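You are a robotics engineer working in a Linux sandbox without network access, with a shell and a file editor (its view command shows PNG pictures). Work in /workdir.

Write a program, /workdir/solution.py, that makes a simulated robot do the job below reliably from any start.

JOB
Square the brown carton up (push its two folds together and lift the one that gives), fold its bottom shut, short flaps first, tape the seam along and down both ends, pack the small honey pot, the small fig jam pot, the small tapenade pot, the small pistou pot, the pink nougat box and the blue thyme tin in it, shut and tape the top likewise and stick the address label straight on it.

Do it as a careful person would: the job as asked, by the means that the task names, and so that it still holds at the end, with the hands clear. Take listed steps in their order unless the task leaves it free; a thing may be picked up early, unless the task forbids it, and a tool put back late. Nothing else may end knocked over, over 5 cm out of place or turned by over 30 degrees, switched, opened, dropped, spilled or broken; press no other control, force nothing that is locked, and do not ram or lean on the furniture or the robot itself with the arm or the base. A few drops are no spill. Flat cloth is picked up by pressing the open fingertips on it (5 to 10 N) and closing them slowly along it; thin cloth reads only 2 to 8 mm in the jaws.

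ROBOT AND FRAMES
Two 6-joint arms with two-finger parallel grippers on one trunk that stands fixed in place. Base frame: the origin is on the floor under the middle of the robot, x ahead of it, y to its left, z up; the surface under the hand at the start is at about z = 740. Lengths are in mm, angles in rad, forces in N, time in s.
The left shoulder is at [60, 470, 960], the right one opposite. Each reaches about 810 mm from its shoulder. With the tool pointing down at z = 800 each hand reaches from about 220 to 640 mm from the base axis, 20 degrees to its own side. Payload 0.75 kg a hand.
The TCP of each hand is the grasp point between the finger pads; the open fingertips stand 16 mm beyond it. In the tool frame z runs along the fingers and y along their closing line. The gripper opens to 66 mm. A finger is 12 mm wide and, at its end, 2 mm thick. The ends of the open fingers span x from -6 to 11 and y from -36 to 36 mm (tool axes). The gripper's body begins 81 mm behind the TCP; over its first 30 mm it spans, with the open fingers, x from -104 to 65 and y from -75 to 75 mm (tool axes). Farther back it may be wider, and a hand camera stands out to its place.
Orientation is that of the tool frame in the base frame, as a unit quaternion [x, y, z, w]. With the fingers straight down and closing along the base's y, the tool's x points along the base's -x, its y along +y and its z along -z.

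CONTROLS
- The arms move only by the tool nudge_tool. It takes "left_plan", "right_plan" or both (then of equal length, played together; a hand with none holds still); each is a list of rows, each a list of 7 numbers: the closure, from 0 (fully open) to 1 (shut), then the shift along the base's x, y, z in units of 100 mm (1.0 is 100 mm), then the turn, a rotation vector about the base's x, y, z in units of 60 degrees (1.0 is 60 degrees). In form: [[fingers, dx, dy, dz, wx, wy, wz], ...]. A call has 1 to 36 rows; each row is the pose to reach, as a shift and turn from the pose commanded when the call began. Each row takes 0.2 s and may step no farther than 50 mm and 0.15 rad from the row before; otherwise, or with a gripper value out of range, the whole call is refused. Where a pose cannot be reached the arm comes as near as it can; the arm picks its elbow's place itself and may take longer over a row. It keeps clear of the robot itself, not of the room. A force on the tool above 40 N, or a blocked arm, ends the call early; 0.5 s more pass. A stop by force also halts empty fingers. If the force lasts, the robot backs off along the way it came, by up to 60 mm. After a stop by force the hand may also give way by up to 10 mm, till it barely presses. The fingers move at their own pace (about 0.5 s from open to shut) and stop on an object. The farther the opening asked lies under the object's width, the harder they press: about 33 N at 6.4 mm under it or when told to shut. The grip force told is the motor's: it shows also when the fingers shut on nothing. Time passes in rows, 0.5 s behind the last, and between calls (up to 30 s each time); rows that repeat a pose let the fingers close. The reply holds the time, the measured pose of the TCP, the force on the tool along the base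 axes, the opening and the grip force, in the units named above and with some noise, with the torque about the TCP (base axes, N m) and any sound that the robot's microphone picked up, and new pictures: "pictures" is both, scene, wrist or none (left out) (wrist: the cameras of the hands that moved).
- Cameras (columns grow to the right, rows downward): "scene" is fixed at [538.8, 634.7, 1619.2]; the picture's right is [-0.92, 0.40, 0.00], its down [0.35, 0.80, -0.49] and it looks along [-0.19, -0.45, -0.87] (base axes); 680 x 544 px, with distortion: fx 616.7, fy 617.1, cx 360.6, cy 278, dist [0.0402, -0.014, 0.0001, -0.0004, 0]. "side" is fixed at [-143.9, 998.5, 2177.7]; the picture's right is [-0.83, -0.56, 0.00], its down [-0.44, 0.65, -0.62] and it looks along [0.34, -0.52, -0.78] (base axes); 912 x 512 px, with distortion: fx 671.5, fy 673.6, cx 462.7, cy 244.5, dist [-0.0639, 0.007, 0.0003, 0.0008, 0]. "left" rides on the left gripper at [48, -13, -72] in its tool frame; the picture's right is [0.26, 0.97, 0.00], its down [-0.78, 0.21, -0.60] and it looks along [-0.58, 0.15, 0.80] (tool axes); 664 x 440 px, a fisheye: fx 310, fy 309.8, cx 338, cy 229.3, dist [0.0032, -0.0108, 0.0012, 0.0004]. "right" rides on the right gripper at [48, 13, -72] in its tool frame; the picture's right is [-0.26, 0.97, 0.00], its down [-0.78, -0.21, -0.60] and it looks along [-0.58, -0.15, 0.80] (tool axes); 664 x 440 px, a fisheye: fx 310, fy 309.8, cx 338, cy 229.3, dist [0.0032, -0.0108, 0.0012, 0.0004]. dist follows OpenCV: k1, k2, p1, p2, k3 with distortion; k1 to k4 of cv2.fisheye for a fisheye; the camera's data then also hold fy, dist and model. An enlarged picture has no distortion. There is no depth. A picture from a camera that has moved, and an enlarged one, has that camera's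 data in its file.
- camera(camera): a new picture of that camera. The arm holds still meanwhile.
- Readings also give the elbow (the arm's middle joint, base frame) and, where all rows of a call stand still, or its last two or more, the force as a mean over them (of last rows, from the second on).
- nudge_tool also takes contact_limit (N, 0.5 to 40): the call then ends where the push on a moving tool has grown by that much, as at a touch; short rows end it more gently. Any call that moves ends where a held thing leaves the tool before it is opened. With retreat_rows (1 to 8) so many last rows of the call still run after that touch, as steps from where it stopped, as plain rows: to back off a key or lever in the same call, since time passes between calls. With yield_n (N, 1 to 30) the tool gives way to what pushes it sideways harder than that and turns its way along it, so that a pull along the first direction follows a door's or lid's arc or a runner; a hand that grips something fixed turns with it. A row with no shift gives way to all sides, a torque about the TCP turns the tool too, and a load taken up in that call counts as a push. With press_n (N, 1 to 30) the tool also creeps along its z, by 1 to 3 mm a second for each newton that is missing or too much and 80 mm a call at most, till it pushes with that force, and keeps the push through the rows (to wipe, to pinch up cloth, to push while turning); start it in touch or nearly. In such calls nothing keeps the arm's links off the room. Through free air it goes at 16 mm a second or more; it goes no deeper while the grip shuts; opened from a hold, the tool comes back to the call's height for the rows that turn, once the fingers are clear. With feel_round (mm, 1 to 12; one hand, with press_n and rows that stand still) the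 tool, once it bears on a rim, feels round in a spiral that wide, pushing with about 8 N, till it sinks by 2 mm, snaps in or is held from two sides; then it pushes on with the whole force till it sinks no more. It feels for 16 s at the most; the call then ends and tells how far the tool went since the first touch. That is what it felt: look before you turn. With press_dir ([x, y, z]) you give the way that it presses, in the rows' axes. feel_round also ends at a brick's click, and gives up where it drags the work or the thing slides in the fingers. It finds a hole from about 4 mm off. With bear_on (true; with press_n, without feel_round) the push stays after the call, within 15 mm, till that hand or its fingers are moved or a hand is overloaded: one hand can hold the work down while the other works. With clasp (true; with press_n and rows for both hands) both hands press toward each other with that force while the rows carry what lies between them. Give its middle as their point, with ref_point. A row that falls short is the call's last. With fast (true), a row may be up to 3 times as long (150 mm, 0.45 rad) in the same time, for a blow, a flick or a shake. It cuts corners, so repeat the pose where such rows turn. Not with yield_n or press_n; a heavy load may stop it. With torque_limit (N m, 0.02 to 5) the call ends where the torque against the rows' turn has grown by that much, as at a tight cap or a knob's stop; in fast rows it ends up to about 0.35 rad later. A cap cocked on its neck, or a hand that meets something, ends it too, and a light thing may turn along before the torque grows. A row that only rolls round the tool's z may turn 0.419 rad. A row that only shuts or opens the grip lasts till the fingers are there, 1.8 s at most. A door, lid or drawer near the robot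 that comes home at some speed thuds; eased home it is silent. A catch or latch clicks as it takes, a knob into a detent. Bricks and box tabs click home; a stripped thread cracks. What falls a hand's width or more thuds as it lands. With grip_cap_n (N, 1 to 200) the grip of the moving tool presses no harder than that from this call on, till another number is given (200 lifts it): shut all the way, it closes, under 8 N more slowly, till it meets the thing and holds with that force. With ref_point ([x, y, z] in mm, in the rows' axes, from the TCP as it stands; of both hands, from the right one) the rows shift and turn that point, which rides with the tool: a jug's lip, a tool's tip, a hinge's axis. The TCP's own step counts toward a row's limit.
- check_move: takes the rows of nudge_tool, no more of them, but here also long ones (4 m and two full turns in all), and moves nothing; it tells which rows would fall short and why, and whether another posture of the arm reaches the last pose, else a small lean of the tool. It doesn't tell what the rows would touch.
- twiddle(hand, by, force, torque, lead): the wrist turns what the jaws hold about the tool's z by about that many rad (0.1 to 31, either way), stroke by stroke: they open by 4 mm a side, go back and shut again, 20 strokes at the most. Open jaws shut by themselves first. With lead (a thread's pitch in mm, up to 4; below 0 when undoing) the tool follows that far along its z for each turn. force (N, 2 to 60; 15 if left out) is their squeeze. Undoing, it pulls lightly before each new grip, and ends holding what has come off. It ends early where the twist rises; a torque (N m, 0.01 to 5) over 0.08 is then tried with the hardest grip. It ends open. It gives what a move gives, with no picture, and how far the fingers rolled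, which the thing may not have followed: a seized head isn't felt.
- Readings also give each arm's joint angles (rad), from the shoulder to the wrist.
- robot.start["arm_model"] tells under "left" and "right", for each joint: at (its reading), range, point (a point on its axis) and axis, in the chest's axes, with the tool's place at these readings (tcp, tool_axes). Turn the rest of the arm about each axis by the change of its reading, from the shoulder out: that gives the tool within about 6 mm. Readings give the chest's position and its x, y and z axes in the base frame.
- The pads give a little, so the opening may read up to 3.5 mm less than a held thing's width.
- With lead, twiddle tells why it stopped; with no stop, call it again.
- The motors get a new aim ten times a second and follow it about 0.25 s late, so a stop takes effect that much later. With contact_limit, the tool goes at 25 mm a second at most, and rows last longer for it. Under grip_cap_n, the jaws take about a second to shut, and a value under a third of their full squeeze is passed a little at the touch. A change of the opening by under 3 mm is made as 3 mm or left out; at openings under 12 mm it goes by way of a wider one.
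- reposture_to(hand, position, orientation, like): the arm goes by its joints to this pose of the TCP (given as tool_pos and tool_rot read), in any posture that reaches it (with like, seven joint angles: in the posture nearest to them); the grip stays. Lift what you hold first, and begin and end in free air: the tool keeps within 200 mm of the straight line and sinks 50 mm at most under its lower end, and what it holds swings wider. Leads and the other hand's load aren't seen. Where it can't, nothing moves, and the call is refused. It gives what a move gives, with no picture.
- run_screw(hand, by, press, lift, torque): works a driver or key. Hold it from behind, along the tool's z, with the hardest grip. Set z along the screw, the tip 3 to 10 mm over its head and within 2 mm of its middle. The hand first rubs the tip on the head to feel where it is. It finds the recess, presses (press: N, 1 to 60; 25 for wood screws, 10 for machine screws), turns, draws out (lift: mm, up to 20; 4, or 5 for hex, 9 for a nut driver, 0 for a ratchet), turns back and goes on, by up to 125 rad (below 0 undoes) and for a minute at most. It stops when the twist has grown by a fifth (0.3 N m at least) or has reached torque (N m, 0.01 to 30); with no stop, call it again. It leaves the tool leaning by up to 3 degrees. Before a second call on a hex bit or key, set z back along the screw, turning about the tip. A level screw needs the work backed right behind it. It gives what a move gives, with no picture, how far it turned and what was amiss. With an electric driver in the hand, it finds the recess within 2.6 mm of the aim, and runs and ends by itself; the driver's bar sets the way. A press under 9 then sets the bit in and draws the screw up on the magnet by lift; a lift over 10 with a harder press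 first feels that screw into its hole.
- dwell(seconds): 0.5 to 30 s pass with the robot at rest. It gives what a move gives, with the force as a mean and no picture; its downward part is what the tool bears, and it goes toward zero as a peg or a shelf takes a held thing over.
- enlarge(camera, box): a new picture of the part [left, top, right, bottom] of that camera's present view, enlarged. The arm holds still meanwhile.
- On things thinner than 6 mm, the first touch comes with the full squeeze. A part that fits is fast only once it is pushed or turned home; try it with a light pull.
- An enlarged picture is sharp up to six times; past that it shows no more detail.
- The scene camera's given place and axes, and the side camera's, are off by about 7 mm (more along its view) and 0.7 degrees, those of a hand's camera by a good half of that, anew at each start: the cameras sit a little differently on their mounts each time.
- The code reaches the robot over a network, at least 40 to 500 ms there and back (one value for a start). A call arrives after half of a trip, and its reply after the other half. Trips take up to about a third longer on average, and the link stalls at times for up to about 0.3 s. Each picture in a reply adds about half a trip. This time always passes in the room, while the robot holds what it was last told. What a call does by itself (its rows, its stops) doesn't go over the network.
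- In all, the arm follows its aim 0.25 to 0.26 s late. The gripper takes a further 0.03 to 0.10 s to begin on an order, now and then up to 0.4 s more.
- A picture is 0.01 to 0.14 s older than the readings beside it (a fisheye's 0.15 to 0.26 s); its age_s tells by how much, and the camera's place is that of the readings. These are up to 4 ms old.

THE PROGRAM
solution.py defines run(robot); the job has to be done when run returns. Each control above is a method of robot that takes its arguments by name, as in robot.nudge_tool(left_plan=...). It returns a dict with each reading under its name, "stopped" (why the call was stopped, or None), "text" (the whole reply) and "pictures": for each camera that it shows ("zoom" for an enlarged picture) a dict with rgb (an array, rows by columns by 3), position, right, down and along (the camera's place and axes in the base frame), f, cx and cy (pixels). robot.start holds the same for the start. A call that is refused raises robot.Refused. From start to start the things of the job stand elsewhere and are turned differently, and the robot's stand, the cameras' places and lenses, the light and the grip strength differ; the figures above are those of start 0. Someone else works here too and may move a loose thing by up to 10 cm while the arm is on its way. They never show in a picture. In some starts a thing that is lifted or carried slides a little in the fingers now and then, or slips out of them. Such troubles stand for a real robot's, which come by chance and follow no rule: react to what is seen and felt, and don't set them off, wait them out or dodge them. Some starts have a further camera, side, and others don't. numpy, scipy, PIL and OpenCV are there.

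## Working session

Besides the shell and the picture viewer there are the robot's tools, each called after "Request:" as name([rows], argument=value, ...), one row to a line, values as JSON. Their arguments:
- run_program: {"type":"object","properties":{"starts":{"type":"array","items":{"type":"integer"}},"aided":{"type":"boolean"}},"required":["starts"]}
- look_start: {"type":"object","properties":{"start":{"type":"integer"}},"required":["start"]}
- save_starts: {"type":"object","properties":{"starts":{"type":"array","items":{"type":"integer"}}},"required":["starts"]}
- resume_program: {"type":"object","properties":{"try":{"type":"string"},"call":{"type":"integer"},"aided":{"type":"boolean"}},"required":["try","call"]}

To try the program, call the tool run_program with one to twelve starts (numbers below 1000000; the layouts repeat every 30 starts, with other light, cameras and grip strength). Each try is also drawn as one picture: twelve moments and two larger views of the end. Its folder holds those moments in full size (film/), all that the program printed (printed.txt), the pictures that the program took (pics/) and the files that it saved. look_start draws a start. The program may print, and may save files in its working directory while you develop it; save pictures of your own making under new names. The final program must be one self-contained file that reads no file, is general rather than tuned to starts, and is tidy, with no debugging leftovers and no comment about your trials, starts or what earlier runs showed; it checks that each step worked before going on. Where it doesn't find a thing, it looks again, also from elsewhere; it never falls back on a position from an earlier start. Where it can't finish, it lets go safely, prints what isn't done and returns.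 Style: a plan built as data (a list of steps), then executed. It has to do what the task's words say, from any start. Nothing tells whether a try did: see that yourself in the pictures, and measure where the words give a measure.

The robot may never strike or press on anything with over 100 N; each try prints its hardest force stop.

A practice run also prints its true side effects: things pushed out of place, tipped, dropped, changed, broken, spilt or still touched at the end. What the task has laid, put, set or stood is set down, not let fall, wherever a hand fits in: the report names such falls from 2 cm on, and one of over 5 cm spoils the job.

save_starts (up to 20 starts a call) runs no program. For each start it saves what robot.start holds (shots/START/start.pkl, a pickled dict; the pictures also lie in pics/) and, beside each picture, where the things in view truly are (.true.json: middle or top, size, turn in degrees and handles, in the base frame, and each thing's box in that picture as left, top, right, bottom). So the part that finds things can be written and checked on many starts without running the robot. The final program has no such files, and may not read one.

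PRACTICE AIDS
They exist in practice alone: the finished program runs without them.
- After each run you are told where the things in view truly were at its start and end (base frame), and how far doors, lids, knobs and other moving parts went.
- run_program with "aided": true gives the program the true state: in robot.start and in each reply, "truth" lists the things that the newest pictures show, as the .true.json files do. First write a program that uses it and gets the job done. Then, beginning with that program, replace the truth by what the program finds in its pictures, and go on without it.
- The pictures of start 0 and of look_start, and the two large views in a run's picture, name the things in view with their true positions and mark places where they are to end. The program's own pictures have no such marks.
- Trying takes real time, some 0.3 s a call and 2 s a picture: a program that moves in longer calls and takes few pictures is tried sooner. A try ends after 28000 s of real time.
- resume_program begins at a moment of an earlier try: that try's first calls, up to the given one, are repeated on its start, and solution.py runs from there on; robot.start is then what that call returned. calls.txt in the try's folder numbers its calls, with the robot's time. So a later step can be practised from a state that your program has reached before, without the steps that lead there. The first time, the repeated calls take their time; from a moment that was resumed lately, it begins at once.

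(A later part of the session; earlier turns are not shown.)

```bash
cd /workdir && ls && wc -l lib/*.py
```

```text
burnt0.pkl
burnt1.pkl
cal1.py
cal2.py
dev.py
dry.py
dry2.py
dry3.py
exp
fr1.py
fr2.py
fr3.py
goods0.pkl
goods1.pkl
gv.pkl
k.py
lay.py
lib
mk.sh
mk2.sh
mk3.sh
mont.py
mv.py
off.py
old
pics
pr.sh
runs
shots
solution.py
src
st.py
start0
sub.py
t0.log
t1.log
t1.py
t10.py
t100.py
t101.py
t102.py
t103.py
t104.py
t105.py
t106.py
t11.py
t12.py
t13.py
t14.py
t15.py
t16.py
t17.py
t18.py
t19.py
t2.py
t20.py
t21.py
t22.py
t23.py
t24.py
t25.py
t3.py
t30.py
t31.py
t32.py
t32_1.py
t32_3.py
t33.py
t34.py
t35.py
t36.py
t37.py
t38.py
t39.py
t4.py
t40.py
t41.py
t42.py
t43.py
t44.py
t45.py
t46.py
t47.py
t48.py
t49.py
t5.py
t50.py
t51.py
t52.py
t53.py
t54.py
t55.py
t56.py
t57.py
t58.py
t59.py
t6.py
t60.py
t61.py
t62.py
t63.py
t64.py
t65.py
t66.py
t67.py
t68.py
t69.py
t7.py
t70.py
t71.py
t72.pkl
t72.py
t72.txt
t73.py
t74.pkl
t74.py
t75.py
t76.py
t77.pkl
t77.py
t78.py
t79.py
t8.py
t80.py
t81.py
t82.py
t83.py
t84.py
t85.py
t86.py
t87.py
t88.py
t89.py
t9.py
t90.py
t91.py
t92.py
t93.py
t94.py
t95.py
t96.py
t97.py
t98.py
t99.py
tr.py
v
vv.py
    97 lib/a_geo.py
   194 lib/b_arm.py
   165 lib/c_rig.py
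    90 lib/d_things.py
   183 lib/e_sight.py
   348 lib/e_view.py
   216 lib/f_eyes.py
   693 lib/g_job.py
    41 lib/h_plan.py
    10 lib/i_run.py
   153 lib/z_dev.py
  2190 total
```

```bash
cd /workdir && cat lib/a_geo.py lib/b_arm.py lib/c_rig.py
```

```text
"""Squares, folds, tapes, packs and labels a carton with two soft arms.

The hands' cameras first use the flat carton to calibrate the arms. The steps in PLAN then run in order; each one looks
before it acts, checks its result, and is tried again if it fails.
"""
import copy
from itertools import product

import cv2
import numpy as np
from scipy.optimize import least_squares
from scipy.sparse.csgraph import dijkstra
from scipy.spatial.transform import Rotation

# ---------------------------------------------------------------- geometry (mm, degrees)

X, Y, Z = np.eye(3)
EYE3 = np.eye(3)
HANDS = ('left', 'right')
SIDE = {'left': 1, 'right': -1}
OTHER = {'left': 'right', 'right': 'left'}
TABLE = 740.0


class Trouble(Exception):
    """A step did not work."""


def vec(*a):
    return np.array(a, float)


def norm(v):
    return np.linalg.norm(v, axis=-1)


def unit(v):
    return np.asarray(v, float) / norm(v)[..., None]


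def sin(deg):
    return np.sin(np.radians(deg))


def cos(deg):
    return np.cos(np.radians(deg))


def wrap(deg, period=360):
    return (deg + period / 2) % period - period / 2


def heading(v):
    return np.degrees(np.arctan2(v[1], v[0]))


def expm(w):
    return Rotation.from_rotvec(w).as_matrix()


def logm(R):
    return Rotation.from_matrix(R).as_rotvec()


def rot(axis, deg):
    return expm(unit(axis) * np.radians(deg))


def aim(z, x):
    """Tool axes with the fingers along z and the hand camera's side toward x."""
    z = unit(z)
    x = unit(x - z * np.dot(z, x))
    return np.column_stack([x, np.cross(z, x), z])


def tip_at(p, R, grip=None, tip=(3.5, 0, 16), force=(0, 0, 0)):
    """The waypoint that puts a point of the tool (the fingertips' middle) at p, where it pushes with a force."""
    return p - R @ tip, R, grip, np.r_[force, np.cross(R @ tip, force) / 1000]


def box(lo, hi, origin=np.zeros(3), R=EYE3):
    """A box as (middle, axes, half sizes), from two corners in the frame (origin, R)."""
    lo, hi = vec(*lo), vec(*hi)
    return origin + R @ (lo + hi) / 2, R, abs(hi - lo) / 2


def box_distance(points, b):
    d = np.abs((points - b[0]) @ b[1]) - b[2]
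    return norm(np.maximum(d, 0)) + np.minimum(d.max(-1), 0)


def box_skin(b, step=26):
    """Points all over a box's faces."""
    axes = [np.linspace(-1, 1, int(np.ceil(2 * h / step)) + 1) for h in b[2]]
    g = np.stack(np.meshgrid(*axes), -1).reshape(-1, 3)
    return b[0] + (g[abs(g).max(1) == 1] * b[2]) @ b[1].T


# ---------------------------------------------------------------- the arm (joints in rad)

LIMITS = np.array([[-3.054, 3.054], [-1.815, 1.2217], [0.035, 2.75], [-3.054, 3.054], [-1.8326, 2.199], [-3.054, 3.054]])
UPPER, FORE, HAND = vec(59.55, 0, 300), 300.0, 199.7
# The soft joints: sag per N m of the arm's own weight and of a load, and the width of their friction band.
SAG = np.radians([0, .179, .177, .63, .43, 1])
GIVE = np.radians([.47, .216, .252, .73, 1.55, 5.5])
NO_PUSH = np.zeros(6)
BAND, BAND_PER_NM = np.radians([.27, .158, .325, .138, .08, .28]), np.radians([0, .083, .027, 0, 0, 0])


def hinge(axis, a):
    c, s, R = np.cos(a), np.sin(a), np.zeros(np.shape(a) + (3, 3))
    i, j = (axis + 1) % 3, (axis + 2) % 3
    R[..., axis, axis], R[..., i, i], R[..., j, j], R[..., j, i], R[..., i, j] = 1, c, c, s, -s
    return R


def hand_boxes(side, gap):
    """The gripper in its tool frame."""
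    parts = {'rail': box((-17, -76, -73), (19, 76, -102)), 'slide': box((-36, -76, -90), (30, 76, -102)),
             'eye': box((40, -13 * side - 12, -72), (64, -13 * side + 12, -94)), 'wrist': box((-32, -40, -102), (38, 40, -225)),
             'bulge': box((-112, -25, -95), (-78, 25, -139)), 'stem': box((-78, -20, -112), (-32, 20, -139))}
    for s in (-1, 1):
        for k, (z0, z1, x0, x1, y1) in enumerate(((16, 6, -4, 10, 4), (6, -10, -9, 14, 10), (-10, -30, -16, 19, 17), (-30, -73, -26, 27, 25))):
            parts[f'finger{s}{k}'] = box((x0, s * (gap / 2 + 1.3 * k), z0), (x1, s * (gap / 2 + y1), z1))
    return parts


class Arm:
    """One arm's kinematics, and how its true pose differs from the pose that it reads."""

    def __init__(self, name):
        self.name, self.side = name, SIDE[name]
        self.shoulder = vec(60, 470 * self.side, 960)
        self.signs = vec(-self.side, 1, 1, -self.side, 1, -self.side)
        self.errors = np.zeros(18)  # joint zeros (deg), base shift, base tilt (deg), camera shift, camera turn (deg)
        self.sense, self.trim = np.zeros(6), np.zeros(6)
        self.grip, self.push = 0.0, NO_PUSH
        self.q = self.command = self.goal = self.gap = None
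        self.unload()

    def unload(self):
        """Nothing is carried: no load (kg, its middle in the tool's frame) and no cargo (points on its skin)."""
        self.load, self.cargo = None, np.zeros((0, 3))

    def links(self, q):
        """The axes of the six links, the elbow and the wrist; q may hold many postures."""
        R, frames = EYE3, []
        for k, axis in enumerate((2, 1, 1, 2, 1, 2)):
            R = R @ hinge(axis, q[..., k] * self.signs[k])
            frames.append(R)
        elbow = self.shoulder + frames[1] @ UPPER
        return frames, elbow, elbow + FORE * frames[2][..., 2]

    def read_pose(self, q):
        frames, _, wrist = self.links(q)
        return wrist + HAND * frames[5][..., 2], frames[5]

    def read_joints(self, p, R, near=None):
        """Both wrist postures for a pose as read, or the one nearer to the given joints."""
        w = p - HAND * R[:, 2] - self.shoulder
        upper, bend = norm(UPPER), np.arctan2(UPPER[0], UPPER[2])
        c = (w @ w - upper ** 2 - FORE ** 2) / (2 * upper * FORE)
        if abs(c) > 1:
            raise Trouble(f'the {self.name} hand cannot reach {np.round(p)}')
        turn, e = np.arctan2(w[1], w[0]), np.arccos(c)
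        lift = np.arctan2(np.hypot(w[0], w[1]), w[2]) - np.arctan2(FORE * np.sin(e), upper + FORE * np.cos(e)) - bend
        M = (hinge(2, turn) @ hinge(1, lift + e + bend)).T @ R
        both = [vec(turn, lift, e + bend, np.arctan2(s * M[1, 2], s * M[0, 2]), s * np.arccos(np.clip(M[2, 2], -1, 1)),
                    np.arctan2(s * M[2, 1], -s * M[2, 0])) * self.signs for s in (1, -1)]
        return both if near is None else min(both, key=lambda q: abs(q - near)[3:].sum())

    def pose(self, q=None, errors=None):
        """The true pose of the TCP."""
        e = self.errors if errors is None else errors
        p, R = self.read_pose((self.q if q is None else q) + np.radians(e[:6]))
        tilt = expm(np.radians(e[9:12]))
        return self.shoulder + (p - self.shoulder) @ tilt.T + e[6:9], tilt @ R

    def joints(self, p, R, near=None):
        """The joint readings at which the TCP truly has this pose."""
        e, tilt = self.errors, expm(np.radians(self.errors[9:12]))
        return self.read_joints(self.shoulder + (p - e[6:9] - self.shoulder) @ tilt, tilt.T @ R, near) - np.radians(e[:6])

    def tip(self, point=(0, 0, 16)):
        p, R = self.pose()
        return p + R @ vec(*point)

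    def lead(self, q, push=NO_PUSH):
        """The joint aim that brings the soft joints to rest at q while the TCP exerts a force and a torque (N, N m)."""
        F, elbow, wrist = self.links(q)
        origins = np.array([self.shoulder, self.shoulder, elbow, wrist, wrist, wrist])
        axes = np.array([f[:, k] for f, k in zip(F, (2, 1, 1, 2, 1, 2))]) * self.signs[:, None]

        def torque(kg, point, link=5):
            return np.cross(point - origins, axes)[:, 2] * 9.81e-3 * kg * (np.arange(6) <= link)

        own = (torque(.79, self.shoulder + F[1] @ vec(20, 0, 206), 1) + torque(.32, elbow + 105 * F[2][:, 2], 2)
               + torque(.41, elbow + 250 * F[2][:, 2], 3) + torque(.115, wrist + 46 * F[4][:, 2], 4)
               + torque(.55, wrist + F[5] @ vec(-12, 0, 112)))
        load = torque(self.load[0], wrist + F[5] @ (self.load[1] + HAND * Z)) if self.load else 0
        load = load - np.cross(axes, wrist + HAND * F[5][:, 2] - origins) @ push[:3] / 1000 - axes @ push[3:]
        return q - SAG * own - GIVE * load + (BAND + BAND_PER_NM * abs(own + load)) * self.sense - self.trim

    def boxes(self, q=None):
        """The arm as an obstacle."""
        q = self.q if q is None else q
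        p, R = self.pose(q)
        F, elbow, _ = self.links(q)
        parts = [(p + R @ c, R, half) for c, _, half in hand_boxes(self.side, 66 * (1 - self.grip)).values()]
        if len(self.cargo):
            parts.append(box(self.cargo.min(0), self.cargo.max(0), p, R))
        return parts + [box((-30, -42, -30), (30, 42, 325), elbow, F[2]), box((-30, -50, 0), (85, 50, 330), self.shoulder, F[1])]

    def skin(self, q, gap=None):
        """Points all over the hand, its cargo and the forearm, for each posture of q."""
        gap = 66 * (1 - self.grip) if gap is None else gap
        hand = np.vstack([box_skin(b) for b in hand_boxes(self.side, gap).values()] + [self.cargo])
        p, R = self.pose(q)
        F, elbow, _ = self.links(q)
        fore = box_skin(box((-28, -40, 0), (28, 40, 320)), 45)
        return np.concatenate([p[:, None] + hand @ R.transpose(0, 2, 1), elbow[:, None] + fore @ F[3].transpose(0, 2, 1)], 1)

    def room(self, q, boxes, gap=None):
        """The clearance of each posture of q (rows) from each box (columns)."""
        points = self.skin(q, gap)
        middle = points.mean(1)
        reach = norm(points - middle[:, None]).max(1)
        out = np.array([box_distance(middle, b) - reach for b in boxes]).T
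        for k, b in enumerate(boxes):
            near = out[:, k] < 40
            if near.any():
                out[near, k] = box_distance(points[near], b).min(1)
        return out

    def follow(self, poses, q):
        out = []
        for w in poses:
            q = self.joints(w[0], w[1], q)
            out.append(q)
        return np.array(out)

    def posture_for(self, poses):
        """Joints for the first pose from which the others follow well inside the joints' ranges."""
        def margin(q):
            Q = self.follow(poses, q)
            ends = np.minimum(Q - LIMITS[:, 0], LIMITS[:, 1] - Q)[:, 3:].min()
            jump = abs(np.diff(Q, axis=0, prepend=Q[:1])).max()
            return min(ends, abs(Q[:, 4]).min(), 2.2 - jump, .35) - .02 * abs(q - self.q).max()
        return max(self.joints(*poses[0][:2]), key=margin)

    def route(self, goal, boxes, margin=22):
        """Postures that lead to the goal on straight joint moves, clear of the boxes."""
        ends = np.array([self.q, goal])
        own = np.minimum(margin, self.room(ends, boxes) - 2)

        def free(a, b, first, last):
            t = np.linspace(0, 1, int(abs((b - a) * [3, 3, 3, 1.5, 1.5, 1]).max() / .12) + 3)[:, None]
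            Q = a + (b - a) * t
            need = np.full((len(Q), len(boxes)), float(margin))
            p = self.pose(Q)[0]
            for k, used in ((0, first), (1, last)):
                if used:
                    need = np.minimum(need, own[k] + .12 * norm(p - p[-k])[:, None])
            return (self.room(Q, boxes) >= need).all()

        if free(*ends, True, True):
            return [goal]
        rng = np.random.default_rng(0)
        for count in (120, 400):
            t = np.clip(rng.uniform(-.3, 1.3, (count, 1)), 0, 1)
            spread = rng.uniform(.1, 1, (count, 1)) * [.45, .45, .45, .7, .7, .7]
            nodes = ends[0] + (ends[1] - ends[0]) * t + (rng.normal(size=(count, 6)) - [0, .7, 0, 0, 0, 0]) * spread
            nodes = np.clip(nodes, LIMITS[:, 0] + .1, LIMITS[:, 1] - .1)
            nodes = np.vstack([ends, nodes[self.room(nodes, boxes).min(1) > margin + 3]])
            cost, checked = norm((nodes[:, None] - nodes) * [2, 2, 2, 1, 1, 1]) ** 1.2 + .5, set()
            for _ in range(count):
                length, before = dijkstra(cost, indices=0, return_predecessors=True)
                if np.isinf(length[1]):
                    break
                path = [1]
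                while path[0]:
                    path.insert(0, before[path[0]])
                for i, j in zip(path, path[1:]):
                    if (i, j) not in checked and not free(nodes[i], nodes[j], i == 0, j == 1):
                        cost[i, j] = cost[j, i] = np.inf
                        break
                    checked.add((i, j))
                else:
                    return list(nodes[path[1:]])
        raise Trouble(f'no free way for the {self.name} arm')


# ---------------------------------------------------------------- moving both arms

class Rig:
    """Moves the arms by their true poses. A waypoint is (position, axes[, closure[, push]]); None keeps a part as it is."""

    def __init__(self, robot):
        self.robot, self.last = robot, {}
        self.arms = {h: Arm(h) for h in HANDS}
        self.things = {'table': [box((150, -1000, 600), (1100, 1000, TABLE))],
                       'stand': [box((-200, -620, 700), (165, 620, 833)), box((-290, -60, 833), (-180, 60, 1700))],
                       'shoulders': [box((-65, -65, -127), (65, 65, 30), arm.shoulder) for arm in self.arms.values()],
                       'card': [box((650, -400, TABLE), (900, 200, 1050))]}
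        self.note(robot.start)
        self.forget_goals(HANDS)

    def note(self, reply):
        self.last.update(reply)
        for h, arm in self.arms.items():
            R = Rotation.from_quat(self.last[h + '_tool_rot']).as_matrix()
            arm.q = arm.read_joints(vec(*self.last[h + '_tool_pos']), R, np.delete(self.last[h + '_joint angles'], 2))
            arm.gap = self.last[h + '_finger_gap']

    def call(self, name, **args):
        try:
            reply = getattr(self.robot, name)(**args)
        except self.robot.Refused as why:
            raise Trouble(f'{name} was refused: {why}')
        self.note(reply)
        return reply

    def move(self, name, ends, **args):
        """Call a control that takes the hands to these commanded poses. Notes a stop, and a load that has left the fingers."""
        gaps, reply = {h: self.arms[h].gap for h in ends}, self.call(name, **args)
        stopped = reply['stopped'] or 'out of reach' * ('out of reach' in reply['text'])
        for h, command in ends.items():
            self.arms[h].command = command
        if stopped:
            self.call('dwell', seconds=1)
            self.forget_goals(HANDS if reply['stopped'] else ends)
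            for h in ends:
                if self.arms[h].gap < gaps[h] - 8:
                    self.arms[h].unload()
            raise Trouble(f'a move was stopped: {stopped}')

    def forget_goals(self, hands):
        """Take the hands to be at rest where they are, sagging below their commanded poses."""
        for h in hands:
            arm = self.arms[h]
            arm.sense[:], arm.trim[:] = 0, 0
            arm.command, arm.goal, arm.push = arm.read_pose(arm.lead(arm.q)), arm.pose(), NO_PUSH

    def obstacles(self, hand=None, but=()):
        boxes = [b for name, boxes in self.things.items() if name not in but for b in boxes]
        return boxes + (self.arms[OTHER[hand]].boxes() if hand else [])

    def ease(self, hand, poses, but=()):
        """How well a hand can follow these poses: 0 at best, less the nearer it gets to things or to its joints' ends."""
        arm = self.arms[hand]
        try:
            Q = arm.follow(poses, arm.posture_for(poses))
        except Trouble:
            return -99
        room = arm.room(Q, self.obstacles(but=('table', *but)), 66 * (1 - poses[0][2])).min()
        margins = vec(np.minimum(Q - LIMITS[:, 0], LIMITS[:, 1] - Q).min(), abs(Q[:, 4]).min(), Q[:, 2].min() - .45,
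                      1.7 - abs(np.diff(Q, axis=0, prepend=Q[:1])).max(), room / 40)
        return -(np.maximum(0, .4 - margins) ** 2).sum()

    def travel(self, hand, *poses, wrist=None):
        """Go round everything to the first pose, in a posture that suits the others too."""
        arm, grip = self.arms[hand], poses[0][2]
        if grip > arm.grip:
            self.go(**{hand: (None, None, grip)})
        arm.sense[:], arm.trim[:] = 0, 0
        goal = arm.posture_for(poses) if wrist is None else arm.joints(*poses[0][:2])[wrist]
        way = arm.route(goal, self.obstacles(hand))
        while way:
            p = arm.pose(np.linspace(arm.q, way[0], 15))[0]
            if norm(p - np.linspace(p[0], p[-1], 15)).max() > 130 or p[:, 2].min() < min(p[0, 2], p[-1, 2]) - 30:
                way.insert(0, (arm.q + way[0]) / 2)
                continue
            q = arm.lead(way.pop(0))
            p, R = arm.read_pose(q)
            self.move('reposture_to', {hand: (p, R)}, hand=hand, position=p.tolist(),
                      orientation=Rotation.from_matrix(R).as_quat().tolist(), like=np.insert(q, 2, 0).tolist())
            arm.goal, arm.push = arm.pose(), NO_PUSH
        arm.goal = poses[0][:2]
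        if grip < arm.grip:
            self.go(**{hand: (None, None, grip)})

    def rows(self, ways, step, turn, start='goal'):
        """Cut the hands' waypoints into rows that are played together."""
        now = {h: (*getattr(self.arms[h], start), self.arms[h].grip, self.arms[h].push) for h in ways}
        rows = {h: [] for h in ways}
        for k in range(max(map(len, ways.values()))):
            to, turns, n = {}, {}, 1
            for h, way in ways.items():
                w = (*way[min(k, len(way) - 1)], None, None)
                to[h] = tuple(old if new is None else new for old, new in zip(now[h], w))
                turns[h] = logm(to[h][1] @ now[h][1].T)
                n = max(n, norm(to[h][0] - now[h][0]) / step, np.degrees(norm(turns[h])) / turn, norm(to[h][3] - now[h][3]) / 3)
            for h in ways:
                (p, R, _, push), n = now[h], np.ceil(n)
                rows[h] += [(p + (to[h][0] - p) * t, expm(turns[h] * t) @ R, to[h][2], push + (to[h][3] - push) * t)
                            for t in np.arange(1, n + 1) / n]
            now = to
        return rows

    def go(self, step=25, turn=6, hold=0, limits=None, **ways):
        """Move through waypoints on straight lines."""
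        rows = self.rows({h: w if isinstance(w, list) else [w] for h, w in ways.items()}, step, turn)
        commands = {}
        for h in ways:
            arm, commands[h] = self.arms[h], []
            rows[h] += rows[h][-1:] * hold
            q = arm.joints(*arm.goal, arm.q)
            for p, R, grip, push in rows[h]:
                q, old = arm.joints(p, R, q), q
                arm.sense = np.clip(arm.sense + (q - old) / np.radians(.04), -1, 1)
                commands[h].append((*arm.read_pose(arm.lead(q, push)), grip))
        commands = self.rows(commands, 48, 8.3, 'command')
        for first in range(0, len(commands[h]), 36):
            plans, ends = {}, {}
            for h in ways:
                arm, part = self.arms[h], commands[h][first:first + 36]
                plans[h + '_plan'] = [[float(grip), *((p - arm.command[0]) / 100).tolist(),
                                       *(logm(R @ arm.command[1].T) / np.radians(60)).tolist()] for p, R, grip, _ in part]
                ends[h], arm.grip = part[-1][:2], part[-1][2]
            self.move('nudge_tool', ends, **plans, **(limits or {}))
        for h in ways:
            self.arms[h].goal, self.arms[h].push = rows[h][-1][:2], rows[h][-1][3]

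    def shift(self, hand, by, grip=None, **options):
        self.go(**{hand: (self.arms[hand].goal[0] + by, None, grip, NO_PUSH)}, **options)

    def lag(self, hand, point=(0, 0, 0)):
        """Where a point of the tool is, from where it was sent: a hand that meets something stays behind."""
        (p, R), (goal, axes) = self.arms[hand].pose(), self.arms[hand].goal
        return p - goal + (R - axes) @ point

    def withdraw(self, hand):
        """Let go of anything but a load, and draw the hand back along its fingers or upward till it is clear."""
        arm, boxes, options = self.arms[hand], self.obstacles(hand), []
        p, R = arm.pose()
        squeezing = not len(arm.cargo) and arm.gap > 66 * (1 - arm.grip) + 1
        self.go(**{hand: (p, R, max(0, 1 - (arm.gap + 12) / 66) if squeezing else arm.grip, NO_PUSH)}, hold=2)
        for way in (-R[:, 2], unit(1.01 * Z - R[:, 2]), Z):
            poses, room = [], []
            while len(poses) < 12 and (not room or room[-1] < 35):
                pose = (p + 20 * way * len(poses), R)
                try:
                    room.append(arm.room(arm.follow([pose], arm.q), boxes).min())
                except Trouble:
                    break
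                poses.append(pose)
            options.append((min(room[1:] or room) + min(room[-1], 35) - len(room) / 4, poses[-1]))
        self.go(**{hand: max(options, key=lambda o: o[0])[1]}, step=12)

    def settle(self, *hands):
        """Take out what the hands are off their goals in free air."""
        for h in hands:
            arm = self.arms[h]
            arm.trim += .8 * (arm.q - arm.joints(*arm.goal, arm.q))
        self.go(**{h: (None, None) for h in hands})
```

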